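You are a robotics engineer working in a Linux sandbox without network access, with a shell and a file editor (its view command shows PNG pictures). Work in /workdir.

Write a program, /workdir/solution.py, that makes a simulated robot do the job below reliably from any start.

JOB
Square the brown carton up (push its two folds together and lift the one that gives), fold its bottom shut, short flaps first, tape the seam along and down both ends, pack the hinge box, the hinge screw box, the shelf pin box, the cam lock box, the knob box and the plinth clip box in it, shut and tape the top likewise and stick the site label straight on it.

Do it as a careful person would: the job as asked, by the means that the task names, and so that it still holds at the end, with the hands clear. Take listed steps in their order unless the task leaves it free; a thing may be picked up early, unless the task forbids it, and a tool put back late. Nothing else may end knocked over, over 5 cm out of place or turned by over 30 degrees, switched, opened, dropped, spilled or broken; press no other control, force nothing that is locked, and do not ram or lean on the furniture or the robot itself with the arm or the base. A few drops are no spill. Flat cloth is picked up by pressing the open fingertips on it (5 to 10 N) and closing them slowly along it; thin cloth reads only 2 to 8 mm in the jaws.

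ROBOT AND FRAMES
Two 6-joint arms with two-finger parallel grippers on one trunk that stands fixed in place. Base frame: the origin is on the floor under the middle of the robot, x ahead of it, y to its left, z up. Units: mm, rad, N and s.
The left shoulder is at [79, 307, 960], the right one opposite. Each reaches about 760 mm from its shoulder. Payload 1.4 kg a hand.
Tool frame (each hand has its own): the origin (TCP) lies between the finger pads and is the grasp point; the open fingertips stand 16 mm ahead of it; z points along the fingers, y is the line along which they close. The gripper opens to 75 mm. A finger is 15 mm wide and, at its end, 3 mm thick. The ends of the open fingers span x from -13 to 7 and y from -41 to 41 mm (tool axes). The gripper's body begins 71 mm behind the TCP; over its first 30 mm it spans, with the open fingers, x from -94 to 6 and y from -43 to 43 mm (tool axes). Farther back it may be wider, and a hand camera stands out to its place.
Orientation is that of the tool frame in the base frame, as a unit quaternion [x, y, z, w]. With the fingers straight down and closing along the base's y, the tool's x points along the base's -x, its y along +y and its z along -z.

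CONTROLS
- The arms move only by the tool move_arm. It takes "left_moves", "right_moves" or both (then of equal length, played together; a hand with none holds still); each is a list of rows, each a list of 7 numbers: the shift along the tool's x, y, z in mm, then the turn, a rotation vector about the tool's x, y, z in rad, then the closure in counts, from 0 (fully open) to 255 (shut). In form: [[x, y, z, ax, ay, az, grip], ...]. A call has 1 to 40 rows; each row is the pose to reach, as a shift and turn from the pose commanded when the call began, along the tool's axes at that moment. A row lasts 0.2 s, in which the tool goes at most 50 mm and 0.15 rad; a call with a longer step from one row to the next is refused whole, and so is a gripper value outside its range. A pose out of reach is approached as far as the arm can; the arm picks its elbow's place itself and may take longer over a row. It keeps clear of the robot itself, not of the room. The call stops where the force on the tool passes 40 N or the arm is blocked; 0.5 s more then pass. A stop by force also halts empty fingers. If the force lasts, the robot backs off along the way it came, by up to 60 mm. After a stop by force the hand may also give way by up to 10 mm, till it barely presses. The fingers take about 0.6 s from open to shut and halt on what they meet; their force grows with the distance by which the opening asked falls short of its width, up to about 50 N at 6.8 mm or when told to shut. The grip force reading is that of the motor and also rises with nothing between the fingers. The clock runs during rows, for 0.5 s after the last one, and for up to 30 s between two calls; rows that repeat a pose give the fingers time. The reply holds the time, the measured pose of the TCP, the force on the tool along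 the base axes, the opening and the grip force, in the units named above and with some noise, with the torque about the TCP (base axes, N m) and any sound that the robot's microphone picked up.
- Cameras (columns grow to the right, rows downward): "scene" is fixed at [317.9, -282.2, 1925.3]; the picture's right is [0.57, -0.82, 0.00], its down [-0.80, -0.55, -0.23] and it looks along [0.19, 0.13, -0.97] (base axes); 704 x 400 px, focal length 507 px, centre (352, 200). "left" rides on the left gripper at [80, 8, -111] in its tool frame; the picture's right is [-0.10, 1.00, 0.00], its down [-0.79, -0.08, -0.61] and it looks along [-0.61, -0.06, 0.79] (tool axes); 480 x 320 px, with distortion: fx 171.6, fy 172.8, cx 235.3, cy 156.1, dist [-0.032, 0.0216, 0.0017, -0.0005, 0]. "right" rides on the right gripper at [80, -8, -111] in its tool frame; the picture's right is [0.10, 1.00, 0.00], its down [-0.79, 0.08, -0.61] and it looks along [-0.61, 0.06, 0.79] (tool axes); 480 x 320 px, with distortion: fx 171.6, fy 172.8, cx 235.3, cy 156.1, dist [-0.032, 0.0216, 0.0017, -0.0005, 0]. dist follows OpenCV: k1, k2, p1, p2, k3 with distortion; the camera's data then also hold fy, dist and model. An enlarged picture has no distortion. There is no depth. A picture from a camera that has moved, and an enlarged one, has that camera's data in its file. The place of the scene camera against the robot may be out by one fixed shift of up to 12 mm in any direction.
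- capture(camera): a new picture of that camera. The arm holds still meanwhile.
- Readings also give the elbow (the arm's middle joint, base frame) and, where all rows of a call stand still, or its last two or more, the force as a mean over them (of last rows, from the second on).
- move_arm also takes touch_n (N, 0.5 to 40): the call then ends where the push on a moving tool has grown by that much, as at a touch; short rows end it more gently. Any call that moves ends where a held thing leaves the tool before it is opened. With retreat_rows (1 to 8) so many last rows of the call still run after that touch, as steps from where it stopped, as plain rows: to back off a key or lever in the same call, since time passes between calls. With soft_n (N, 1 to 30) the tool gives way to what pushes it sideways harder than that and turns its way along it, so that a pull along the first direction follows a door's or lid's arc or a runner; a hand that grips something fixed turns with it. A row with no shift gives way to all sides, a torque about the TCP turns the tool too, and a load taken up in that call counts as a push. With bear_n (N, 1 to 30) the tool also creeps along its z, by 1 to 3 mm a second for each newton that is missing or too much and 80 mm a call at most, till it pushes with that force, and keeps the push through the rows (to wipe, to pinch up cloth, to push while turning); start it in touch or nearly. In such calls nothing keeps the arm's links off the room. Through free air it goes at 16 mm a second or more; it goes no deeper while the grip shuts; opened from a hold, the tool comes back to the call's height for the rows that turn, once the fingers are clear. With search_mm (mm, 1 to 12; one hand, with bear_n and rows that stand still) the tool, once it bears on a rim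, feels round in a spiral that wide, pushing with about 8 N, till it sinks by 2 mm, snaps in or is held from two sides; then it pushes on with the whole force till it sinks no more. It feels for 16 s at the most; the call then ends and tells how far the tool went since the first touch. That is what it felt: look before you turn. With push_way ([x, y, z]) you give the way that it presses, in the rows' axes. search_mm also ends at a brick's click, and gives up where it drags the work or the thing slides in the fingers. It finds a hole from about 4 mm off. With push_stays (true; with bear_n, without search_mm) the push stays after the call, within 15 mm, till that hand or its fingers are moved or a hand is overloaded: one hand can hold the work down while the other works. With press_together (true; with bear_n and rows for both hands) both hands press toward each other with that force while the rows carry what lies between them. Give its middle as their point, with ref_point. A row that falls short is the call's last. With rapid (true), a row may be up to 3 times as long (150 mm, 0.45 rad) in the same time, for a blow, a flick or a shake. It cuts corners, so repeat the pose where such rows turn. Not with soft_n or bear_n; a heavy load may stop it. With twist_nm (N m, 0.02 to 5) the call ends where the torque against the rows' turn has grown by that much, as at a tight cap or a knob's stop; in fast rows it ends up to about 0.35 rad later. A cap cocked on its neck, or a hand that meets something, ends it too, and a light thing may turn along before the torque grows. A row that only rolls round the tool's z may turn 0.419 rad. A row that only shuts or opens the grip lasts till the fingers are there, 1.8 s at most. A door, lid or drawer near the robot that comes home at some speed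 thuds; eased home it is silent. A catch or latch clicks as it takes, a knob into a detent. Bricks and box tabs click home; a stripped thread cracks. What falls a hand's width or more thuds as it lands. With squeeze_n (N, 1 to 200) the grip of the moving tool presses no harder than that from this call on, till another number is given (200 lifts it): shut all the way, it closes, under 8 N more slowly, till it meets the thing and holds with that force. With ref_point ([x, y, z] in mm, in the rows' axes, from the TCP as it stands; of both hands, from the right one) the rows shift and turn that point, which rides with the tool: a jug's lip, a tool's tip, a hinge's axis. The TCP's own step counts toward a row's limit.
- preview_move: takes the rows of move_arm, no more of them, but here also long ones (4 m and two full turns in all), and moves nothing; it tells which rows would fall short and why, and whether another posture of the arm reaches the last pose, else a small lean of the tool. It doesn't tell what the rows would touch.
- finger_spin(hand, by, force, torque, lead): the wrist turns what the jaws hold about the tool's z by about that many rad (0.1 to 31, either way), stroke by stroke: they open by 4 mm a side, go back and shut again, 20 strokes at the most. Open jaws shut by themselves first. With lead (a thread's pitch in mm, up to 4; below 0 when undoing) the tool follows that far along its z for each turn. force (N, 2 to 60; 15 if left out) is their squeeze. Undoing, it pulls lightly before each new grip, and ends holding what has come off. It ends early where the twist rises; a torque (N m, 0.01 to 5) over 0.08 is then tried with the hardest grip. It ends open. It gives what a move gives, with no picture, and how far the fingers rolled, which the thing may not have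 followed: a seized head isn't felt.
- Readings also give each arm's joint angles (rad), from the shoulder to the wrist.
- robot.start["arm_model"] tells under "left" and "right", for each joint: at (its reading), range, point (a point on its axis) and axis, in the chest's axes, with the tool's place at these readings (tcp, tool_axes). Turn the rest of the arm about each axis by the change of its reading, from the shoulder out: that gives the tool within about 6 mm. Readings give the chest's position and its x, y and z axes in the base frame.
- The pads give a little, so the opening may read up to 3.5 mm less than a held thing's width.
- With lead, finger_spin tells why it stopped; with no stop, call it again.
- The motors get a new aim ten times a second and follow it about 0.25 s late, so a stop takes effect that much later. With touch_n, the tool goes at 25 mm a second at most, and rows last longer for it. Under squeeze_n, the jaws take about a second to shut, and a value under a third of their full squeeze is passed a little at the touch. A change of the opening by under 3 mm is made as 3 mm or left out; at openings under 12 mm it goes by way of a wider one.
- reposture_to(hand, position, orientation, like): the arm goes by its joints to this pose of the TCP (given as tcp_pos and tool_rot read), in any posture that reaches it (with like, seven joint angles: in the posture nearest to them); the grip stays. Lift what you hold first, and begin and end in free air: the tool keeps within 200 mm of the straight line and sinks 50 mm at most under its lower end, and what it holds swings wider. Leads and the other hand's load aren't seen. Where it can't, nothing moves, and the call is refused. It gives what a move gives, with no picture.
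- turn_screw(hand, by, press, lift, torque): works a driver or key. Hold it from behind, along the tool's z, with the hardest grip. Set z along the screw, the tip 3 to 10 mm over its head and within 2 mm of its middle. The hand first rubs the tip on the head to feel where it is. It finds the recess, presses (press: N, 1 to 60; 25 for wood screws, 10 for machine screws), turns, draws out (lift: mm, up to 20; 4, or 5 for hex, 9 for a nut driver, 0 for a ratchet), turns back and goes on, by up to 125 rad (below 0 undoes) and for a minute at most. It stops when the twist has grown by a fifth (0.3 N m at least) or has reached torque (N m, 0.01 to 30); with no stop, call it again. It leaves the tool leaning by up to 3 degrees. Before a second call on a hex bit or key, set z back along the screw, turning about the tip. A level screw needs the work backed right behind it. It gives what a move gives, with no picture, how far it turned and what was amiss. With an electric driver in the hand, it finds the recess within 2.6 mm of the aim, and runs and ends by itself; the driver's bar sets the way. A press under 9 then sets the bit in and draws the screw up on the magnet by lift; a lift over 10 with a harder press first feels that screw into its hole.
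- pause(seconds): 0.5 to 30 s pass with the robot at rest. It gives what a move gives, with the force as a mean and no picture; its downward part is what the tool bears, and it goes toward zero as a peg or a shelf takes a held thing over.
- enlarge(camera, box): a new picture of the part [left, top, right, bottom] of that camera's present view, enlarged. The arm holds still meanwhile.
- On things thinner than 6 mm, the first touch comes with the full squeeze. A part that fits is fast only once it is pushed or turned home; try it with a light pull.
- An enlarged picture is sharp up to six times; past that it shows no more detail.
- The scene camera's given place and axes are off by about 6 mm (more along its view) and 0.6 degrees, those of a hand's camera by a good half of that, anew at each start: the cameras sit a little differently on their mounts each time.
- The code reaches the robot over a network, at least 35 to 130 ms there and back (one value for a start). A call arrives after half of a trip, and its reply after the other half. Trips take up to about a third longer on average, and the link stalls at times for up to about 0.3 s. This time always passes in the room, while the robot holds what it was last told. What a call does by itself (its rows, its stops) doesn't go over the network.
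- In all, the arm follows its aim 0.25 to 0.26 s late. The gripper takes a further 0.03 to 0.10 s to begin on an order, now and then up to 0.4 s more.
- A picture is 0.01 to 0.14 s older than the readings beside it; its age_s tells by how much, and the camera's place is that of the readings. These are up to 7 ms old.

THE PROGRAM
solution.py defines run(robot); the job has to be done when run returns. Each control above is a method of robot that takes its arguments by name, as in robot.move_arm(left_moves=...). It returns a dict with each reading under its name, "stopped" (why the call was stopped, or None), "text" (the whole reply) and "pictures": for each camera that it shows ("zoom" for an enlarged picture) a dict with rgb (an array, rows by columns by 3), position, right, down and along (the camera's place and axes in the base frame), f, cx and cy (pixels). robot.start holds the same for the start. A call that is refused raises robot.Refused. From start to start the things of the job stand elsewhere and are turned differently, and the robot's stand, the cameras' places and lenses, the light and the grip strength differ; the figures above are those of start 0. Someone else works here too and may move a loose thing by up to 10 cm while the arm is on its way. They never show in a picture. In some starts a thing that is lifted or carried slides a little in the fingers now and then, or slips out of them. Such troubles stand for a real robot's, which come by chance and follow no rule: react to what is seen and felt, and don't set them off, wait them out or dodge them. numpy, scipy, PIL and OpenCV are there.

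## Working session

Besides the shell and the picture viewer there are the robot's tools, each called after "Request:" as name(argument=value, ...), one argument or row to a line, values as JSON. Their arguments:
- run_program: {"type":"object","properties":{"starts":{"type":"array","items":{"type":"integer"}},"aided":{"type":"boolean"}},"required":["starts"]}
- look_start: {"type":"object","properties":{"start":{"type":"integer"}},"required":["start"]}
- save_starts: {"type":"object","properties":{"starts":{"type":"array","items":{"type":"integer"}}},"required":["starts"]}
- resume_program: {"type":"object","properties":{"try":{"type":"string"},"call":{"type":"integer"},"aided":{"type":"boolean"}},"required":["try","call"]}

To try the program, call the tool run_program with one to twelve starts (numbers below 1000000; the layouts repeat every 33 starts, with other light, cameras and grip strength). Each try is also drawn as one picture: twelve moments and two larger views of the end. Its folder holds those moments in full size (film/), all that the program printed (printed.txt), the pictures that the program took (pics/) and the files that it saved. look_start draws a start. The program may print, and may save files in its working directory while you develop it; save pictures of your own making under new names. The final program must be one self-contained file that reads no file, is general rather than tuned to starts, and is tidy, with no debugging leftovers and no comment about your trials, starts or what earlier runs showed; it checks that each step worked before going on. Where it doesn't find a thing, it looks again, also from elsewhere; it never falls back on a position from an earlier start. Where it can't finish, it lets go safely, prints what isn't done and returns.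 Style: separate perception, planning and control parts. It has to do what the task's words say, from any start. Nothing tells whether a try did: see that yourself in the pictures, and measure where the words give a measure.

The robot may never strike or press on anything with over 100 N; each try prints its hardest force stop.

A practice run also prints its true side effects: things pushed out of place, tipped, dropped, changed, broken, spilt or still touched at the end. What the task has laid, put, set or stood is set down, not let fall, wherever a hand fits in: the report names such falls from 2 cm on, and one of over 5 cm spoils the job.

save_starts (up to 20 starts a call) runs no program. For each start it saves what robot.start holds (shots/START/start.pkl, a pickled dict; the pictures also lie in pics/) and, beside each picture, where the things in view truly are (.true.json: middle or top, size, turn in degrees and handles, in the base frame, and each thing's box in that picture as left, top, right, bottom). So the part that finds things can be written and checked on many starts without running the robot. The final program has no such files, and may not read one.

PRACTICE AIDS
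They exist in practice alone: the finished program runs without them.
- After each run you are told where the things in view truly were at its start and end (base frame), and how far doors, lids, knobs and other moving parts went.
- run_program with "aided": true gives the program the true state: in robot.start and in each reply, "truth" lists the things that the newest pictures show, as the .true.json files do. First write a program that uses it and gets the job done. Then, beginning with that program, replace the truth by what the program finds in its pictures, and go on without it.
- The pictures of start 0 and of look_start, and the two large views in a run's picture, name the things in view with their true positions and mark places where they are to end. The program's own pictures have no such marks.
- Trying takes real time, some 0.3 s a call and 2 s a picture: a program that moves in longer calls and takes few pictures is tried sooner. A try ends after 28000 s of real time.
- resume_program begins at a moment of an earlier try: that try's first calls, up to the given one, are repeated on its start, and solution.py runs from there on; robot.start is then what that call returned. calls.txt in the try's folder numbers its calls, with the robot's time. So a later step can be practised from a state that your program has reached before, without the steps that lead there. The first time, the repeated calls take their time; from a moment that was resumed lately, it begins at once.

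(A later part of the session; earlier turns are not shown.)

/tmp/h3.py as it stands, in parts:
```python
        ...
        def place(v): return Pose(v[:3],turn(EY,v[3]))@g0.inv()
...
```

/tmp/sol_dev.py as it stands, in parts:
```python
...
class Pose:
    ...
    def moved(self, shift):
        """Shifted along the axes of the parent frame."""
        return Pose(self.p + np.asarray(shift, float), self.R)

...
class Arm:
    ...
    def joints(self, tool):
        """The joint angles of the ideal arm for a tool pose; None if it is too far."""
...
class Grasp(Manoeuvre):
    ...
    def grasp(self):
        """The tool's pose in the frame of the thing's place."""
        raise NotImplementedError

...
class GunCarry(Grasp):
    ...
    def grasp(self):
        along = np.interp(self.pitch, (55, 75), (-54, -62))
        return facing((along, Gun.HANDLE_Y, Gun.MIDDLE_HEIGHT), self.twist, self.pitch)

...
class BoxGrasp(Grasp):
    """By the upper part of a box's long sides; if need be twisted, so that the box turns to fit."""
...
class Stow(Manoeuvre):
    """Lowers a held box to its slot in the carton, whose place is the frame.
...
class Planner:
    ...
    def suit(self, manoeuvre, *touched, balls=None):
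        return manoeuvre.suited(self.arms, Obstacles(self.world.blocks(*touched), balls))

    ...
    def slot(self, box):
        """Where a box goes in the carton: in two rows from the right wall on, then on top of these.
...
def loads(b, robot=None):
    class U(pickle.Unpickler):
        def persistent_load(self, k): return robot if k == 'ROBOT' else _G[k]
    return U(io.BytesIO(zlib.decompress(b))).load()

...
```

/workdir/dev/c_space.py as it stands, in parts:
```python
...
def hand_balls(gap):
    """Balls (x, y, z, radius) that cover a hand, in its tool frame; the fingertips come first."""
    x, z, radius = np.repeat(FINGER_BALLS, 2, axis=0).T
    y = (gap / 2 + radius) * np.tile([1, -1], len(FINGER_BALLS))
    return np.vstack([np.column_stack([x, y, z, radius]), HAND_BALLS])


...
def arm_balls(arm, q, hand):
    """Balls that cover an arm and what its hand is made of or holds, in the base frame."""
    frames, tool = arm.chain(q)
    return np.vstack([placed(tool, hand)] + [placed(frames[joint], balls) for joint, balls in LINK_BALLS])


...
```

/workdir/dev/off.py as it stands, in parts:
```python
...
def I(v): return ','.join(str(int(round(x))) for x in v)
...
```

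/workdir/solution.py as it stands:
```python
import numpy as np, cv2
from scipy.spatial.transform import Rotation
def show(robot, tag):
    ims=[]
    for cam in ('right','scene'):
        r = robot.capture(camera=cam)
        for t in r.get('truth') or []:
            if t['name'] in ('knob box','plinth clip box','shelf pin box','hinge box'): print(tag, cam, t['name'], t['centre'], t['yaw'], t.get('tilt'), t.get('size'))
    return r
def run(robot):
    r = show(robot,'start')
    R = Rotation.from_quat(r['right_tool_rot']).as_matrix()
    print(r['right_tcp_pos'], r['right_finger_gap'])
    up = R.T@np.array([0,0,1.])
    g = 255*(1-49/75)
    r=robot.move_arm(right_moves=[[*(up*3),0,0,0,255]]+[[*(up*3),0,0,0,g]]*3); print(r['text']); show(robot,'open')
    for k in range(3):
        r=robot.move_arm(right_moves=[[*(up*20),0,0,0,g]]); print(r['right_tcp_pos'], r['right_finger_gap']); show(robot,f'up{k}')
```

Request:
resume_program(
  try="127_start119",
  call=427,
  aided=true,
)

```text
start 119: the program crashed; ended at 700 s after 2 calls; force stops 0; side effects: site clips is still touched; picture: runs/128_start119/film.png
truly, at the start (base frame, mm): hinge box middle [386.0, 227.0, 758.0], turned -98.0 degrees; brown carton inside top [492.0, -140.0, 828.0], turned -103.0 degrees; hinge screw box middle [390.0, 141.0, 756.0], turned -104.0 degrees; shelf pin box middle [401.0, 41.0, 754.0], turned -81.0 degrees; cam lock box middle [555.0, 269.0, 757.0], turned -76.0 degrees; knob box middle [511.0, 143.0, 759.0], turned -107.0 degrees; plinth clip box middle [525.0, 29.0, 757.0], turned -92.0 degrees; site label middle [629.0, 104.0, 815.0], turned -66.0 degrees; brown carton front bottom flap middle [444.0, -129.0, 742.0], turned to 0.0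 degrees (shut 90.0, open 0.0); brown carton left bottom flap middle [455.0, -96.0, 749.0], turned to 0.0 degrees (shut 90.0, open 0.0); brown carton back bottom flap middle [406.0, -295.0, 752.0], turned to 0.0 degrees (shut 90.0, open 0.0); brown carton right bottom flap middle [403.0, -330.0, 745.0], turned to -0.0 degrees (shut 90.0, open 0.0); brown carton left wall middle [543.0, -115.0, 749.0], turned to 2.0 degrees (shut 90.0, open 0.0); brown carton back wall middle [498.0, -315.0, 752.0], turned to 178.0 degrees (shut 90.0, open 0.0); brown carton front top flap middle [627.0, -170.0, 742.0], turned to 0.0 degrees (shut 90.0, open 0.0); brown carton left top flap middle [631.0, -135.0, 749.0], turned to 0.0 degrees (shut 90.0, open 0.0)
truly, at the end (base frame, mm): brown carton middle [583.0, -283.0, 792.0], turned -66.0 degrees; hinge box middle [507.0, -400.0, 765.0], turned -155.0 degrees; brown carton inside top [504.0, -319.0, 748.0], turned -66.0 degrees; hinge screw box middle [567.0, -377.0, 763.0], turned -154.0 degrees; shelf pin box middle [478.0, -332.0, 758.0], turned -154.0 degrees; cam lock box middle [529.0, -308.0, 762.0], turned -155.0 degrees; knob box middle [480.0, -342.0, 798.0], turned -156.0 degrees; plinth clip box middle [532.0, -325.0, 799.0], turned -156.0 degrees; site label middle [629.0, 104.0, 815.0], turned -66.0 degrees; brown carton front bottom flap middle [544.0, -301.0, 742.0], turned to 90.1 degrees (shut 90.0, open 0.0); brown carton back bottom flap middle [467.0, -343.0, 742.0], turned to 90.2 degrees (shut 90.0, open 0.0); brown carton right bottom flap middle [536.0, -394.0, 746.0], turned to 89.9 degrees (shut 90.0, open 0.0); brown carton front top flap middle [583.0, -283.0, 886.0], turned to 0.4 degrees (shut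 90.0, open 0.0); brown carton back wall middle [427.0, -360.0, 792.0], turned to 92.2 degrees (shut 90.0, open 0.0); brown carton left bottom flap middle [474.0, -249.0, 746.0], turned to 89.9 degrees (shut 90.0, open 0.0); brown carton right wall middle [555.0, -433.0, 792.0], turned to 87.8 degrees (shut 90.0, open 0.0)
truly, parts that move: brown carton front bottom flap turns from 90 (shut) to 0 (open) degrees: 0 at the start, -1.6 to 90.3 on the way, 90.1 at the end; brown carton left bottom flap turns from 90 (shut) to 0 (open) degrees: 0 at the start, 0 to 163 on the way, 89.9 at the end; brown carton back bottom flap turns from 90 (shut) to 0 (open) degrees: 0 at the start, -3.2 to 90.3 on the way, 90.2 at the end; brown carton right bottom flap turns from 90 (shut) to 0 (open) degrees: -0 at the start, -0 to 166.9 on the way, 89.9 at the end; brown carton left wall turns from 90 (shut) to 0 (open) degrees: 2 at the start, 2 to 135 on the way, 87.8 at the end; brown carton back wall turns from 90 (shut) to 0 (open) degrees: 178 at the start, 45 to 178 on the way, 92.2 at the end; brown carton front top flap turns from 90 (shut) to 0 (open) degrees: 0 at the start, -1.8 to 2.7 on the way, 0.4 at the end; brown carton left top flap turns from 90 (shut) to 0 (open) degrees: 0 at the start, -1.3 to 0 on the way, -1.3 at the end
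start right hinge box [507.0, -400.0, 765.0] -155.0 0 [52.0, 78.0, 36.0]
start right shelf pin box [478.0, -332.0, 758.0] -154.0 0 [42.0, 62.0, 28.0]
start right knob box [480.0, -342.0, 798.0] -156.0 11 [46.0, 76.0, 38.0]
start right plinth clip box [532.0, -325.0, 799.0] -156.0 3 [44.0, 68.0, 34.0]
start scene hinge box [507.0, -400.0, 765.0] -155.0 0 [52.0, 78.0, 36.0]
start scene shelf pin box [478.0, -332.0, 758.0] -154.0 0 [42.0, 62.0, 28.0]
start scene knob box [480.0, -342.0, 798.0] -156.0 11 [46.0, 76.0, 38.0]
start scene plinth clip box [532.0, -325.0, 799.0] -156.0 3 [44.0, 68.0, 34.0]
Traceback (most recent call last):
  File "solution.py", line 12, in run
    R = Rotation.from_quat(r['right_tool_rot']).as_matrix()
                           ~^^^^^^^^^^^^^^^^^^
KeyError: 'right_tool_rot'
```

```bash
cd /workdir; sed -i "s/    r = show(robot,'start')/    r = robot.start/; s/for cam in ('right','scene')/for cam in ('right',)/; s/,'shelf pin box','hinge box'//" solution.py; sed -i 's/range(3)/range(5)/; s/up\*20/up*15/' solution.py
```

```text
(no output)
```

Request:
resume_program(
  try="127_start119",
  call=427,
  aided=true,
)

```text
start 119: the program ran to its end; ended at 707 s after 12 calls; force stops 0; side effects: none; picture: runs/129_start119/film.png
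truly, at the start (base frame, mm): hinge box middle [386.0, 227.0, 758.0], turned -98.0 degrees; brown carton inside top [492.0, -140.0, 828.0], turned -103.0 degrees; hinge screw box middle [390.0, 141.0, 756.0], turned -104.0 degrees; shelf pin box middle [401.0, 41.0, 754.0], turned -81.0 degrees; cam lock box middle [555.0, 269.0, 757.0], turned -76.0 degrees; knob box middle [511.0, 143.0, 759.0], turned -107.0 degrees; plinth clip box middle [525.0, 29.0, 757.0], turned -92.0 degrees; site label middle [629.0, 104.0, 815.0], turned -66.0 degrees; brown carton front bottom flap middle [444.0, -129.0, 742.0], turned to 0.0 degrees (shut 90.0, open 0.0); brown carton left bottom flap middle [455.0, -96.0, 749.0], turned to 0.0 degrees (shut 90.0, open 0.0); brown carton back bottom flap middle [406.0, -295.0, 752.0], turned to 0.0 degrees (shut 90.0, open 0.0); brown carton right bottom flap middle [403.0, -330.0, 745.0], turned to -0.0 degrees (shut 90.0, open 0.0); brown carton left wall middle [543.0, -115.0, 749.0], turned to 2.0 degrees (shut 90.0, open 0.0); brown carton back wall middle [498.0, -315.0, 752.0], turned to 178.0 degrees (shut 90.0, open 0.0); brown carton front top flap middle [627.0, -170.0, 742.0], turned to 0.0 degrees (shut 90.0, open 0.0); brown carton left top flap middle [631.0, -135.0, 749.0], turned to 0.0 degrees (shut 90.0, open 0.0)
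truly, at the end (base frame, mm): brown carton middle [583.0, -283.0, 792.0], turned -66.0 degrees; hinge box middle [504.0, -398.0, 765.0], turned -155.0 degrees; brown carton inside top [504.0, -319.0, 748.0], turned -66.0 degrees; hinge screw box middle [567.0, -377.0, 763.0], turned -154.0 degrees; shelf pin box middle [478.0, -332.0, 758.0], turned -154.0 degrees; cam lock box middle [529.0, -308.0, 762.0], turned -155.0 degrees; knob box middle [473.0, -341.0, 797.0], turned -159.0 degrees; plinth clip box middle [532.0, -325.0, 797.0], turned -156.0 degrees; site label middle [629.0, 104.0, 815.0], turned -66.0 degrees; brown carton front top flap middle [583.0, -283.0, 886.0], turned to 0.4 degrees (shut 90.0, open 0.0); brown carton back top flap middle [428.0, -360.0, 886.0], turned to 0.4 degrees (shut 90.0, open 0.0); brown carton right top flap middle [555.0, -433.0, 882.0], turned to -0.0 degrees (shut 90.0, open 0.0); brown carton left top flap middle [455.0, -210.0, 882.0], turned to -1.3 degrees (shut 90.0, open 0.0); brown carton back wall middle [427.0, -360.0, 792.0], turned to 92.2 degrees (shut 90.0, open 0.0); brown carton front bottom flap middle [544.0, -301.0, 742.0], turned to 90.1 degrees (shut 90.0, open 0.0); brown carton right wall middle [555.0, -433.0, 792.0], turned to 87.8 degrees (shut 90.0, open 0.0)
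truly, parts that move: brown carton front bottom flap turns from 90 (shut) to 0 (open) degrees: 0 at the start, 0 to 90.1 on the way, 90.1 at the end; brown carton left bottom flap turns from 90 (shut) to 0 (open) degrees: 0 at the start, 0 to 89.9 on the way, 89.8 at the end; brown carton back bottom flap turns from 90 (shut) to 0 (open) degrees: 0 at the start, 0 to 90.2 on the way, 90.1 at the end; brown carton right bottom flap turns from 90 (shut) to 0 (open) degrees: -0 at the start, -0 to 89.9 on the way, 89.8 at the end; brown carton left wall turns from 90 (shut) to 0 (open) degrees: 2 at the start, 2 to 2 on the way, 2 at the end; brown carton back wall turns from 90 (shut) to 0 (open) degrees: 178 at the start, 92.2 to 178 on the way, 92.2 at the end; brown carton front top flap turns from 90 (shut) to 0 (open) degrees: 0 at the start, 0 to 0.4 on the way, 0.4 at the end; brown carton left top flap turns from 90 (shut) to 0 (open) degrees: 0 at the start, -1.3 to 0 on the way, -1.3 at the end
[530.1, -320.6, 809.3] 42.9
clock: 701.4
left_tcp_pos: [305.7, 173.1, 926.3]
left_tool_rot: [0.477, 0.87, -0.066, 0.105]
left_contact_force: [1.5, -0.8, 0.8]
left_mean force: [1.2, -0.62, 0.41]
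left_moment: [0.02, -0.02, -0.01]
left_finger_gap: 56.2
left_grasp_force: 0.1
left_joint angles: [0.473, -0.007, 0.0, 2.032, 0.911, 1.433, -0.517]
left_elbow: [76.1, 292.0, 1224.2]
right_tcp_pos: [532.1, -321.3, 810.7]
right_tool_rot: [0.539, 0.84, -0.022, 0.058]
right_contact_force: [-0.2, 0.4, 0.5]
right_mean force: [0.99, 0.03, 0.24]
right_moment: [-0.01, -0.03, 0.04]
right_finger_gap: 48.9
right_grasp_force: 0.2
right_joint angles: [-0.093, 0.922, 0.0, 1.15, 0.988, 1.662, 1.044]
right_elbow: [289.1, -321.0, 1120.0]
right joints allow a turn about the tool's z of: [0.873, -3.142]
chest position: [0.0, 0.0, 960.1]
chest axes: [[1.0, 0.0, 0.0], [0.0, 1.0, 0.0], [0.0, 0.0, 1.0]]
open right knob box [473.0, -341.0, 797.0] -159.0 11 [46.0, 76.0, 38.0]
open right plinth clip box [533.0, -325.0, 797.0] -155.0 1 [44.0, 68.0, 34.0]
[528.2, -321.6, 818.5] 48.9
up0 right knob box [473.0, -341.0, 797.0] -159.0 11 [46.0, 76.0, 38.0]
up0 right plinth clip box [532.0, -325.0, 797.0] -156.0 1 [44.0, 68.0, 34.0]
[529.2, -320.8, 836.2] 48.9
up1 right knob box [473.0, -341.0, 797.0] -159.0 11 [46.0, 76.0, 38.0]
up1 right plinth clip box [532.0, -325.0, 797.0] -156.0 1 [44.0, 68.0, 34.0]
[528.5, -321.5, 849.2] 48.9
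up2 right knob box [473.0, -341.0, 797.0] -159.0 11 [46.0, 76.0, 38.0]
up2 right plinth clip box [532.0, -325.0, 797.0] -156.0 1 [44.0, 68.0, 34.0]
[529.0, -322.3, 864.8] 48.9
up3 right knob box [473.0, -341.0, 797.0] -159.0 11 [46.0, 76.0, 38.0]
up3 right plinth clip box [532.0, -325.0, 797.0] -156.0 1 [44.0, 68.0, 34.0]
[529.6, -320.7, 880.9] 48.9
up4 right knob box [473.0, -341.0, 797.0] -159.0 11 [46.0, 76.0, 38.0]
up4 right plinth clip box [532.0, -325.0, 797.0] -156.0 1 [44.0, 68.0, 34.0]
```

```bash
cd /workdir/dev; cp -r /workdir/dev /workdir/dev_bak11; cat off.py | head -40; grep -n "def hand_balls" -A28 c_space.py; grep -n "def suit" -A25 h_planner.py; grep -n "def ease" -A32 h_planner.py | head -80; cat sy.sh
```

```text
# offline helpers
import glob,json,pickle,os,sys,time
for _p in sorted(glob.glob('/workdir/dev/[a-z]_*.py')): exec(compile(open(_p).read(),_p,'exec'))
np.set_printoptions(precision=1, suppress=True, linewidth=170)
def I(v): return ','.join(str(int(round(x))) for x in v)
def load(path):
    j=json.load(open(path[:-4]+'.json')); j['rgb']=cv2.imread(path)[...,::-1]
    return View(j)
def rect(v,frame,ur,vr,res,grid=10):
    """picture of the frame's xy plane: x to the right, y down"""
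    us=np.arange(ur[0],ur[1],res);vs=np.arange(vr[0],vr[1],res)
    U,V=np.meshgrid(us,vs); px=v.project(frame@np.stack([U,V,U*0],-1)).astype('f4')
    im=cv2.remap(v.rgb[...,::-1].copy(),px[...,0],px[...,1],cv2.INTER_CUBIC)
    if grid:
      for u in range(int(math.ceil(ur[0]/grid))*grid,int(ur[1]),grid):
        for w in range(int(math.ceil(vr[0]/grid))*grid,int(vr[1]),grid):
            c=(int(round((u-ur[0])/res)),int(round((w-vr[0])/res)))
            big=u%(5*grid)==0 and w%(5*grid)==0
            cv2.circle(im,c,2 if big else 1,(0,0,255) if big else (255,80,0),-1)
            if big: cv2.putText(im,f'{u},{w}',(c[0]+2,c[1]-3),0,0.35,(0,200,0),1)
    return im
def stack(ims,cols):
    h=max(i.shape[0] for i in ims); w=max(i.shape[1] for i in ims)
    M=np.zeros((-(-len(ims)//cols)*h,cols*w,3),np.uint8)
    for k,i in enumerate(ims): M[k//cols*h:k//cols*h+i.shape[0],k%cols*w:k%cols*w+i.shape[1]]=i
    return M
def truth(s):
    T={}
    for c in ('left','right','scene'): T.update({t['name']:t for t in json.load(open(f'/workdir/shots/{s}/pics/000_{c}.true.json'))['things']})
    return T
def flat_truth(s):
    T=truth(s)
    if 'brown carton' in T: t=T['brown carton']; return Pose.flat(*t['centre'][:2],740,(t['yaw']+90)*DEG)
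    for n,off in (('back wall',170),('left wall',-35)):
        if 'brown carton '+n in T:
            t=T['brown carton '+n]; a=t['axis']; return Pose.flat(*t['centre'][:2],740,math.atan2(-a[1],-a[0])).stepped((0,off,0))
    t=T['brown carton inside']; return Pose.flat(*t['top'][:2],740,(t['yaw']+90)*DEG).stepped((45,0,0))
exec(compile(open('/workdir/dev/devtools.py').read(),'devtools','exec'))
if 'Job' not in globals():
    class Job: pass
21:def hand_balls(gap):
22-    """Balls (x, y, z, radius) that cover a hand, in its tool frame; the fingertips come first."""
23-    x, z, radius = np.repeat(FINGER_BALLS, 2, axis=0).T
24-    y = (gap / 2 + radius) * np.tile([1, -1], len(FINGER_BALLS))
25-    return np.vstack([np.column_stack([x, y, z, radius]), HAND_BALLS])
26-
27-
28-def placed(pose, balls):
29-    return np.column_stack([pose @ balls[:, :3], balls[:, 3]])
30-
31-
32-LINK_BALLS = ((1, np.array([(0, 0, 180, 44), (0, 0, 264, 50)])),
33-              (2, np.array([(40, 20, 58, 42), (40, -20, 58, 42), (95, 0, 52, 52), (145, 0, 55, 46), (195, 0, 58, 42),
34-                            (245, 0, 60, 45)])),
35-              (3, np.array([(74, 0, 0, 40), (74, 0, 65, 42)])))
36-
37-
38-def arm_balls(arm, q, hand):
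39-    """Balls that cover an arm and what its hand is made of or holds, in the base frame."""
40-    frames, tool = arm.chain(q)
41-    return np.vstack([placed(tool, hand)] + [placed(frames[joint], balls) for joint, balls in LINK_BALLS])
42-
43-
44-def arm_parts(arm, q, tool, gap):
45-    """Groups of balls whose hulls hide what lies behind an arm; the fingers and the palm come first."""
46-    frames, hand = arm.chain(q)[0], placed(tool, hand_balls(gap))
47-    upper, fore, wrist = (placed(frames[joint], balls) for joint, balls in LINK_BALLS)
48-    return [hand[0:20:2], hand[1:20:2], hand[12:27], hand[27:], np.vstack([hand[20:22], wrist[:1]]),
49-            np.vstack([wrist, fore[-1:]]), np.vstack([fore, upper[-1:]]), np.vstack([upper, (*arm.base, 55)])]
19:    def suit(self, manoeuvre, *touched, balls=None):
20-        return manoeuvre.suited(self.arms, Obstacles(self.world.blocks(*touched), balls))
21-
22-    def supposing(self, **things):
23-        """A planner for the world as it would be with these things changed."""
24-        planner = copy.copy(self)
25-        planner.world = copy.copy(self.world)
26-        vars(planner.world).update(things)
27-        return planner
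28-
29-    def room_round(self, balls, *touched):
30-        """The least distance of some balls from what stands on the table."""
31-        return Obstacles(self.world.blocks(*touched)[1:]).gaps(balls).min()
32-
33-    def places(self, xs, ys, yaws):
34-        return [Pose.flat(x, y, self.world.height, yaw) for x, y, yaw in itertools.product(xs, ys, yaws)]
35-
36-    def squaring(self, *gone):
37-        """The anchor and the fork that open the carton where it lies, and the ease of it all."""
38-        carton = self.world.carton
39-        base = carton.base()
40-
41-        @functools.cache
42-        def after_shift(shift):
43-            swept = np.vstack([carton.opened(spread * DEG, shift).balls() for spread in (75, 145)])
44-            room = self.room_round(swept, carton, *gone) / 12
--
50:        def suited(kind, shift, along):
51-            return self.suit(kind(base, shift=shift, along=along, spread=carton.spread / DEG), carton, *gone)
52-
53-        def ease_of(option):
54-            found = min(after_shift(option[0]), ((base @ (option[1], 125, 0))[0] - self.world.edge - 15) / 10)
55-            for kind in (Anchor, Fork):
56-                found = found - 1 if found < 0 else min(found, suited(kind, *option).ease)
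57-            return found
58-
59-        options = itertools.product((0, 25, 50, 75, 100), (0, -18, 18, -32, 32))
60-        best, found = choose(options, ease_of, lambda option: option[0] / 500 + abs(option[1]) / 300)
61-        return suited(Anchor, *best), suited(Fork, *best), found
62-
63-    def making_room(self, good_enough):
64-        """Where the gun and then the flat carton have to go for the squaring; None for each that may stay."""
65-        carton, gun = self.world.carton, self.world.gun
66-        if self.squaring()[2] > good_enough:
67-            return None, None
68-
69-        def ease_of(place):
70-            moved = carton.supposed(place=place)
71-            if place is carton.place:
72-                return min(self.GOOD, self.squaring(gun)[2]) / self.GOOD
73-            found = min(self.room_round(moved.balls(), carton, gun) / 10, (place.p[0] - self.world.edge - 95) / 10)
74-            found = found if found < 0 else min(found, ease_of_all(*self.sliding(place, gun)))
75-            found = found if found < 0 else min(found, self.supposing(carton=moved).squaring(gun)[2])
--
217:        def suited(goal, side):
218-            return self.suit(LayDown(foot, goal=goal, side=side), carton)
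219-
220-        def ease_of(goal):
221-            laid = carton.laid_down(goal)
222-            from_edge = laid.corners()[:, 0].min() - world.edge
223-            found = min(1, self.room_round(laid.balls(), carton) / 40, (from_edge - 5) / 20)
224-            for side in SIDES:
225-                found = found - 1 if found < 0 else min(found, suited(goal, side).ease)
226-            return found if found < 0 else min(found, self.standing_up(laid).ease)
227-
228-        goals = self.places(range(290, 441, 25), range(-200, -291, -30), vec(5, 14) * DEG)
229-        best, _ = choose(goals, ease_of, lambda goal: math.dist(goal.p[:2], (365, -245)) / 400)
230-        return [suited(best, side) for side in SIDES]
231-
232-    def taking_box(self, box, sides=("right",), kind=BoxGrasp, **given):
233-        """The best grasp for a box; none is good for one that would brush the label's free end on its way up."""
234-        def merit(grasp):
235-            return grasp.ease - (abs(grasp.pitch - 84) / 4 + abs(grasp.twist)) / 100
236-
237-        options = [self.suit(kind(end, box=box, side=side, **given), box) for side in sides for end in box.ends()]
238-        best, rising = max(options, key=merit), box.load(box.place.moved(EZ * (Label.HEIGHT - box.height / 2)))
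239-        gap = Obstacles(self.world.label.blocks()).gaps(rising.balls).min()
240-        return best.varied(ease=min(best.ease, np.interp(gap, (-20, 1, 6), (0.02, 0.15, 1))))
241-
242-    def fetching(self, box, kind=BoxGrasp):
--
269:        def suited(course, distance):
270-            start = Pose(box.place.p)
271-            goal = start.moved(distance * vec(cos(course), sin(course), 0))
272-            way = [box.place.moved((goal.p - start.p) * share) for share in np.linspace(0, 1, 7)]
273-            rooms = [self.room_round(box.load(place).balls, box) for place in way]
274-            on_table = min(goal.p[0] - self.world.edge - 30, self.world.leftmost - goal.p[1])
275-            found = min(1, min(rooms) - tightest, on_table / 15)
276-            if found < 0:
277-                return Nudge(start, box=box, ease=found - 2)
278-            nudges = [self.suit(Nudge(start, goal=goal, box=box, side=side), box) for side in SIDES]
279-            nudge = max(nudges, key=ease_of_all)
280-            if nudge.ease > 0:
281-                found = min(found, self.taking_box(box.supposed(place=way[-1]), SIDES, spare=20, twist=0).ease)
282-            return nudge.varied(ease=min(found, nudge.ease))
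283-
284-        options = itertools.product(range(0, 360, 30), (35, 70, 110, 160))
285-        return suited(*choose(options, lambda option: min(1, suited(*option).ease / 0.7),
286-                              lambda option: option[1] / 300)[0])
287-
288-    def sweeping(self, box):
289-        """The sweep that topples a box toward where there is most room for it."""
290-        def rated(side, course):
291-            sweep = self.suit(Sweep(Pose(box.place.p), side=side, course=course), box)
292-            ahead = balls_at([sweep.at(along, 20).pose @ TIP for along in (50, 90)], 0.0)
293-            x, y = ahead[-1, :2]
294-            room = min(self.room_round(ahead, box), x - self.world.edge, self.world.leftmost + 40 - y)
--
342:        def suited(side, twist, roll, way):
343-            place = world.carton.top() @ Pose.flat(-37, 0, 2 - Label.HEIGHT, way * DEG)
344-            hold = dict(side=side, twist=twist, roll=roll)
345-            grasp = self.suit(LabelGrasp(world.label.place, **hold), world.label)
346-            return grasp, close_work.suit(LabelLaying(place, **hold))
347-
348-        options = [("left", 0, 90, -90), ("left", 0, -90, -90), ("left", -15, 90, -90), ("left", -30, 90, -90),
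349-                   ("right", -45, 90, 90), ("right", -60, 90, 90), ("right", -30, 90, 90), ("right", 0, -90, -90)]
350-        best, _ = choose(options, lambda option: ease_of_all(*suited(*option)),
351-                         lambda option: 0.04 * options.index(option))
352-        return suited(*best)
353-
354-    def dabbing(self):
355-        label, carton = self.world.label, self.world.carton
356-        return self.suit(Dab(Pose.flat(*label.place.p[:2], carton.top().p[2] + 2, carton.place.yaw)), carton)
7:def ease_of_all(*manoeuvres):
8-    return min(manoeuvre.ease for manoeuvre in manoeuvres)
9-
10-
11-class Planner:
12-    """Suits the manoeuvres to the world and picks the places for them."""
13-
14-    GOOD = 0.45
15-
16-    def __init__(self, arms, world):
17-        self.arms, self.world, self.rated = arms, world, {}
18-
19-    def suit(self, manoeuvre, *touched, balls=None):
20-        return manoeuvre.suited(self.arms, Obstacles(self.world.blocks(*touched), balls))
21-
22-    def supposing(self, **things):
23-        """A planner for the world as it would be with these things changed."""
24-        planner = copy.copy(self)
25-        planner.world = copy.copy(self.world)
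26-        vars(planner.world).update(things)
27-        return planner
28-
29-    def room_round(self, balls, *touched):
30-        """The least distance of some balls from what stands on the table."""
31-        return Obstacles(self.world.blocks(*touched)[1:]).gaps(balls).min()
32-
33-    def places(self, xs, ys, yaws):
34-        return [Pose.flat(x, y, self.world.height, yaw) for x, y, yaw in itertools.product(xs, ys, yaws)]
35-
36-    def squaring(self, *gone):
37-        """The anchor and the fork that open the carton where it lies, and the ease of it all."""
38-        carton = self.world.carton
39-        base = carton.base()
--
53:        def ease_of(option):
54-            found = min(after_shift(option[0]), ((base @ (option[1], 125, 0))[0] - self.world.edge - 15) / 10)
55-            for kind in (Anchor, Fork):
56-                found = found - 1 if found < 0 else min(found, suited(kind, *option).ease)
57-            return found
58-
59-        options = itertools.product((0, 25, 50, 75, 100), (0, -18, 18, -32, 32))
60-        best, found = choose(options, ease_of, lambda option: option[0] / 500 + abs(option[1]) / 300)
61-        return suited(Anchor, *best), suited(Fork, *best), found
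62-
63-    def making_room(self, good_enough):
64-        """Where the gun and then the flat carton have to go for the squaring; None for each that may stay."""
65-        carton, gun = self.world.carton, self.world.gun
66-        if self.squaring()[2] > good_enough:
67-            return None, None
68-
69:        def ease_of(place):
70-            moved = carton.supposed(place=place)
71-            if place is carton.place:
72-                return min(self.GOOD, self.squaring(gun)[2]) / self.GOOD
73-            found = min(self.room_round(moved.balls(), carton, gun) / 10, (place.p[0] - self.world.edge - 95) / 10)
74-            found = found if found < 0 else min(found, ease_of_all(*self.sliding(place, gun)))
75-            found = found if found < 0 else min(found, self.supposing(carton=moved).squaring(gun)[2])
76-            return min(self.GOOD, found) / self.GOOD
77-
78-        x, y, _ = carton.place.p
79-        places = self.places(x + vec(0, -35, 35, -70, 70, 100), y + vec(0, -25, -50, 25, 50),
80-                             {carton.place.yaw, np.clip(carton.place.yaw, -3 * DEG, 8 * DEG)})
81-        place, _ = choose([carton.place, *places], ease_of,
82-                          lambda place: 0.1 * (place is not carton.place) + carton.place.gap(place)[0] / 500)
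83-        later = self.supposing(carton=carton.supposed(place=place))
84-        blocked = later.squaring()[2] < 0.8 * min(self.GOOD, later.squaring(gun)[2])
85-        blocked |= place is not carton.place and Obstacles(gun.blocks()).gaps(later.world.carton.balls()).min() < 8
86-        return self.gun_aside(later) if blocked else None, None if place is carton.place else place
87-
88-    def sliding(self, goal, *gone):
89-        carton = self.world.carton
90-        return [self.suit(Slide(carton.place, goal=goal, side=side), carton, *gone) for side in SIDES]
91-
92-    def carrying_gun(self, goal):
93-        """The manoeuvre that lays the gun down at a goal; its ease takes in the room that the gun has there."""
94-        gun = self.world.gun
95-        balls = gun.load(goal).balls
96-        room = min(self.room_round(balls, gun) / 15, (balls[:, 0].min() - self.world.edge + 25) / 20)
97-        if room < 0:
98-            return GunCarry(gun.place, ease=room - 1)
#!/bin/bash
# sy.sh FIRST LAST
cd /workdir/dev; python3 build.py exp/a.py; cp ../solution.py /tmp/sol_dev.py; python3 build.py final
export OMP_NUM_THREADS=1 SOL=/tmp/sol_dev.py
if [ $1 = -v ]; then python3 synth.py "$@"; exit; fi
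M=$((($1+$2)/2)); python3 synth.py $1 $M > /tmp/s1.txt 2>&1 & python3 synth.py $M $2 > /tmp/s2.txt 2>&1; wait
cat /tmp/s1.txt /tmp/s2.txt > /tmp/s.txt; echo "$(grep -c ' ok ' /tmp/s.txt) ok of $(wc -l < /tmp/s.txt)"; grep -vE " ok [0-9]+s [NS]*$" /tmp/s.txt | sed 's/the hands have no room to work on the/NOROOM/g' | cut -c1-200
```

```bash
cd /workdir/runs; for r in 127_start* 123_start*; do echo -n "$r "; grep -E "missing" $r/log.txt | tail -2 | sed 's/   missing//' | tr '\n' ' '; grep squeezed $r/log.txt | sed 's/.* g/g/' | tr '\n' ' '; echo; done
```

```text
127_start115  False slot 461,-358,783 -69 ([464.0, -351.0, 799.0], 21.0, 8)  False slot 511,-339,781 -69 ([516.0, -339.0, 797.0], -159.0, 3) g16.5 g16.5 g16.5 
127_start116  False slot 429,-342,781 -67 ([423.0, -335.0, 799.0], -157.0, 9)  False slot 479,-321,779 -67 ([474.0, -321.0, 798.0], -157.0, 0) g16.7 g16.7 g17.1 
127_start117  False slot 448,-359,784 -67 ([446.0, -357.0, 798.0], -157.0, 12)  False slot 498,-338,782 -67 ([500.0, -340.0, 797.0], 23.0, 1) g17.4 g16.7 g16.5 
127_start118  False slot 464,-319,783 -66 ([464.0, -317.0, 800.0], -156.0, 9)  False slot 514,-297,781 -66 ([517.0, -302.0, 797.0], 24.0, 1) g16.7 g16.3 g16.3 
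127_start119  False slot 484,-341,784 -65 ([480.0, -342.0, 798.0], -156.0, 11)  False slot 532,-320,782 -66 ([532.0, -325.0, 797.0], -155.0, 1) g16.6 g15.9 g39.5 
127_start120  False slot 458,-325,784 -66 ([451.0, -320.0, 799.0], 24.0, 8)  False slot 507,-303,782 -66 ([503.0, -303.0, 797.0], 24.0, 1) g16.5 g17.4 g16.9 
127_start121  False slot 467,-357,784 -66 ([476.0, -353.0, 799.0], 24.0, 9)  False slot 516,-335,782 -66 ([527.0, -338.0, 798.0], -156.0, 0) g16.9 g15.8 g15.8 
127_start122  False slot 442,-329,783 -67 ([441.0, -321.0, 799.0], 24.0, 9)  False slot 492,-307,781 -67 ([492.0, -307.0, 797.0], 25.0, 1) g16.3 g15.9 g15.9 
123_start106  False slot 459,-304,780 -69 ([455.0, -304.0, 799.0], 21.0, 8)  False slot 509,-284,778 -69 ([508.0, -291.0, 797.0], -159.0, 1) g16.8 g16.8 g16.4 
123_start109  False slot 448,-338,783 -66 ([455.0, -326.0, 799.0], -155.0, 8)  False slot 497,-316,781 -66 ([507.0, -312.0, 797.0], -155.0, 1) g16.4 g16.7 g17.1 
123_start110  False slot 462,-336,786 -69 ([473.0, -330.0, 798.0], -158.0, 12)  False slot 512,-317,784 -69 ([527.0, -318.0, 797.0], 21.0, 1) g16.9 g16.6 g17.4 
123_start112  False slot 464,-326,781 -66 ([461.0, -319.0, 799.0], -156.0, 8)  False slot 514,-305,779 -66 ([513.0, -304.0, 797.0], -156.0, 1) g16.8 g17.1 g16.8 
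123_start113  False slot 472,-349,782 -68 ([477.0, -346.0, 796.0], -158.0, 13)  False slot 524,-328,784 -68 ([532.0, -332.0, 800.0], -158.0, 3) g35.6 g16.4 g16.4 g15.6 
123_start114  False slot 483,-306,784 -67 ([487.0, -305.0, 799.0], -157.0, 9)  False slot 532,-285,782 -67 ([538.0, -288.0, 797.0], -157.0, 1) g16.8 g17.0 g16.8 
123_start128  False slot 466,-341,784 -67 ([458.0, -342.0, 798.0], -159.0, 12)  False slot 516,-320,782 -68 ([511.0, -326.0, 797.0], 22.0, 1) g17.1 g16.8 g16.8 
123_start95  False slot 458,-344,785 -68 ([451.0, -344.0, 799.0], -158.0, 9)  False slot 508,-324,783 -68 ([503.0, -329.0, 797.0], 22.0, 1) g18.8 g17.1 g16.2 
```

```bash
cd /workdir/dev; cat > /tmp/t.py <<'EOF'
exec(open('/workdir/dev/off.py').read())
for run in ('127_start119','127_start116','123_start114','127_start115'):
    n,job=loads(open(f'/workdir/runs/{run}/cp_14.pkl','rb').read()); P=job.planner; W=job.world; C=W.carton
    full=C.contents
    for k in (4,5):
        C.contents=full[:k]; box=W.boxes[k]; slot=P.slot(box)
        for pitch in (84,72,60):
            g=BoxGrasp(box.place,box=box,side='right',pitch=pitch,spare=20,twist=0)
            out=[]
            for d in (0,3,6,9,12):
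                s=slot.moved(vec(d*np.sign(slot.p[0]),0,0))
                m=P.suit(Stow(C.place,slot=s,grasp=g.grasp()),C)
                arm=P.arms['right']; worst=99
                for up in (0,45):
                    stp=m.at(up,box.width+6); B=arm_balls(arm,arm.joints(stp.pose),hand_balls(box.width+6))
                    L=C.place.inv()@B[:,:3]; r=B[:,3]
                    dz=np.maximum(L[:,2]-189,0); gap=np.hypot(85-np.abs(L[:,0]),dz)-r; gap[np.abs(L[:,1])>122+r]=99
                    if gap.min()<worst: worst=gap.min(); wi=gap.argmin()
                out.append(f'{d}: {m.ease:.2f} gap {worst:.0f} b{wi}')
            print(run,box.name,pitch,I(slot.p),' | '.join(out))
EOF
OMP_NUM_THREADS=1 python3 /tmp/t.py; sed -n 5,20p c_space.py
```

```text
127_start119 knob box 84 -28,-14,42 0: 1.00 gap 4 b15 | 3: 1.00 gap 0 b15 | 6: 1.00 gap -3 b15 | 9: 1.00 gap -6 b15 | 12: 1.00 gap -8 b15
127_start119 knob box 72 -28,-14,42 0: 1.00 gap 4 b15 | 3: 1.00 gap 0 b15 | 6: 1.00 gap -2 b15 | 9: 1.00 gap -6 b15 | 12: 1.00 gap -8 b15
127_start119 knob box 60 -28,-14,42 0: 1.00 gap 4 b15 | 3: 1.00 gap 1 b15 | 6: 1.00 gap -2 b15 | 9: 1.00 gap -5 b15 | 12: 1.00 gap -8 b15
127_start119 plinth clip box 84 26,-14,40 0: 1.00 gap 10 b14 | 3: 1.00 gap 7 b14 | 6: 1.00 gap 4 b14 | 9: 1.00 gap 1 b14 | 12: 1.00 gap -2 b14
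127_start119 plinth clip box 72 26,-14,40 0: 1.00 gap 10 b14 | 3: 1.00 gap 7 b14 | 6: 1.00 gap 4 b14 | 9: 1.00 gap 1 b14 | 12: 1.00 gap -2 b14
127_start119 plinth clip box 60 26,-14,40 0: 1.00 gap 10 b14 | 3: 1.00 gap 7 b14 | 6: 1.00 gap 4 b14 | 9: 1.00 gap 1 b14 | 12: 1.00 gap -2 b14
127_start116 knob box 84 -28,-14,42 0: 1.00 gap 4 b15 | 3: 1.00 gap 1 b15 | 6: 1.00 gap -3 b15 | 9: 1.00 gap -5 b15 | 12: 1.00 gap -8 b15
127_start116 knob box 72 -28,-14,42 0: 1.00 gap 3 b15 | 3: 1.00 gap 0 b15 | 6: 1.00 gap -3 b15 | 9: 1.00 gap -5 b15 | 12: 1.00 gap -8 b15
127_start116 knob box 60 -28,-14,42 0: 1.00 gap 3 b15 | 3: 1.00 gap 0 b15 | 6: 1.00 gap -2 b15 | 9: 1.00 gap -6 b15 | 12: 1.00 gap -9 b15
127_start116 plinth clip box 84 26,-14,40 0: 1.00 gap 10 b14 | 3: 1.00 gap 7 b14 | 6: 1.00 gap 4 b14 | 9: 1.00 gap 1 b14 | 12: 1.00 gap -2 b14
127_start116 plinth clip box 72 26,-14,40 0: 1.00 gap 10 b14 | 3: 1.00 gap 7 b14 | 6: 1.00 gap 4 b14 | 9: 1.00 gap 1 b14 | 12: 1.00 gap -2 b14
127_start116 plinth clip box 60 26,-14,40 0: 1.00 gap 10 b14 | 3: 1.00 gap 7 b14 | 6: 1.00 gap 4 b14 | 9: 1.00 gap 1 b14 | 12: 1.00 gap -2 b14
123_start114 knob box 84 -28,-14,42 0: 1.00 gap 3 b15 | 3: 1.00 gap 0 b15 | 6: 1.00 gap -3 b15 | 9: 1.00 gap -6 b15 | 12: 1.00 gap -8 b15
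123_start114 knob box 72 -28,-14,42 0: 1.00 gap 4 b15 | 3: 1.00 gap 1 b15 | 6: 1.00 gap -3 b15 | 9: 1.00 gap -6 b15 | 12: 1.00 gap -9 b15
123_start114 knob box 60 -28,-14,42 0: 1.00 gap 4 b15 | 3: 1.00 gap 0 b15 | 6: 1.00 gap -3 b15 | 9: 1.00 gap -6 b15 | 12: 1.00 gap -8 b15
123_start114 plinth clip box 84 26,-14,40 0: 1.00 gap 10 b14 | 3: 1.00 gap 7 b14 | 6: 1.00 gap 4 b14 | 9: 1.00 gap 1 b14 | 12: 1.00 gap -2 b14
123_start114 plinth clip box 72 26,-14,40 0: 1.00 gap 10 b14 | 3: 1.00 gap 7 b14 | 6: 1.00 gap 4 b14 | 9: 1.00 gap 1 b14 | 12: 1.00 gap -2 b14
123_start114 plinth clip box 60 26,-14,40 0: 1.00 gap 10 b14 | 3: 1.00 gap 7 b14 | 6: 1.00 gap 4 b14 | 9: 1.00 gap 1 b14 | 12: 1.00 gap -2 b14
127_start115 knob box 84 -28,-14,42 0: 0.94 gap 4 b15 | 3: 0.94 gap 0 b15 | 6: 0.94 gap -2 b15 | 9: 0.94 gap -6 b15 | 12: 0.94 gap -9 b15
127_start115 knob box 72 -28,-14,42 0: 1.00 gap 4 b15 | 3: 1.00 gap 0 b15 | 6: 1.00 gap -3 b15 | 9: 1.00 gap -6 b15 | 12: 1.00 gap -9 b15
127_start115 knob box 60 -28,-14,42 0: 1.00 gap 3 b15 | 3: 1.00 gap 0 b15 | 6: 1.00 gap -3 b15 | 9: 1.00 gap -6 b15 | 12: 1.00 gap -9 b15
127_start115 plinth clip box 84 26,-14,40 0: 1.00 gap 10 b14 | 3: 1.00 gap 7 b14 | 6: 1.00 gap 4 b14 | 9: 1.00 gap 1 b14 | 12: 1.00 gap -2 b14
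127_start115 plinth clip box 72 26,-14,40 0: 1.00 gap 10 b14 | 3: 1.00 gap 7 b14 | 6: 1.00 gap 4 b14 | 9: 1.00 gap 1 b14 | 12: 1.00 gap -2 b14
127_start115 plinth clip box 60 26,-14,40 0: 1.00 gap 10 b14 | 3: 1.00 gap 7 b14 | 6: 1.00 gap 4 b14 | 9: 1.00 gap 1 b14 | 12: 1.00 gap -2 b14
# ======================================================================================

class Block:
    """An obstacle in the shape of a box."""

    def __init__(self, frame, low, high):
        self.pose, self.half = frame.stepped(np.add(low, high) / 2), np.subtract(high, low) / 2


FINGER_BALLS = np.array([(4, 13, 3), (-4, 13, 3), (3, -3, 4), (-22, -3, 4), (0, -22, 7), (-38, -22, 7),
                         (-4, -46, 12), (-35, -48, 14), (-60, -48, 13), (-84, -52, 11)], float)
HAND_BALLS = np.array([(-44, 0, -90, 32), (-44, 0, -125, 32), (-12, 24, -74, 19), (-12, -24, -74, 19),
                       (-77, 24, -74, 19), (-77, -24, -74, 19), (-80, 0, -88, 16),
                       (10, 0, -112, 12), (45, 0, -112, 12), (80, 0, -112, 21)], float)
```

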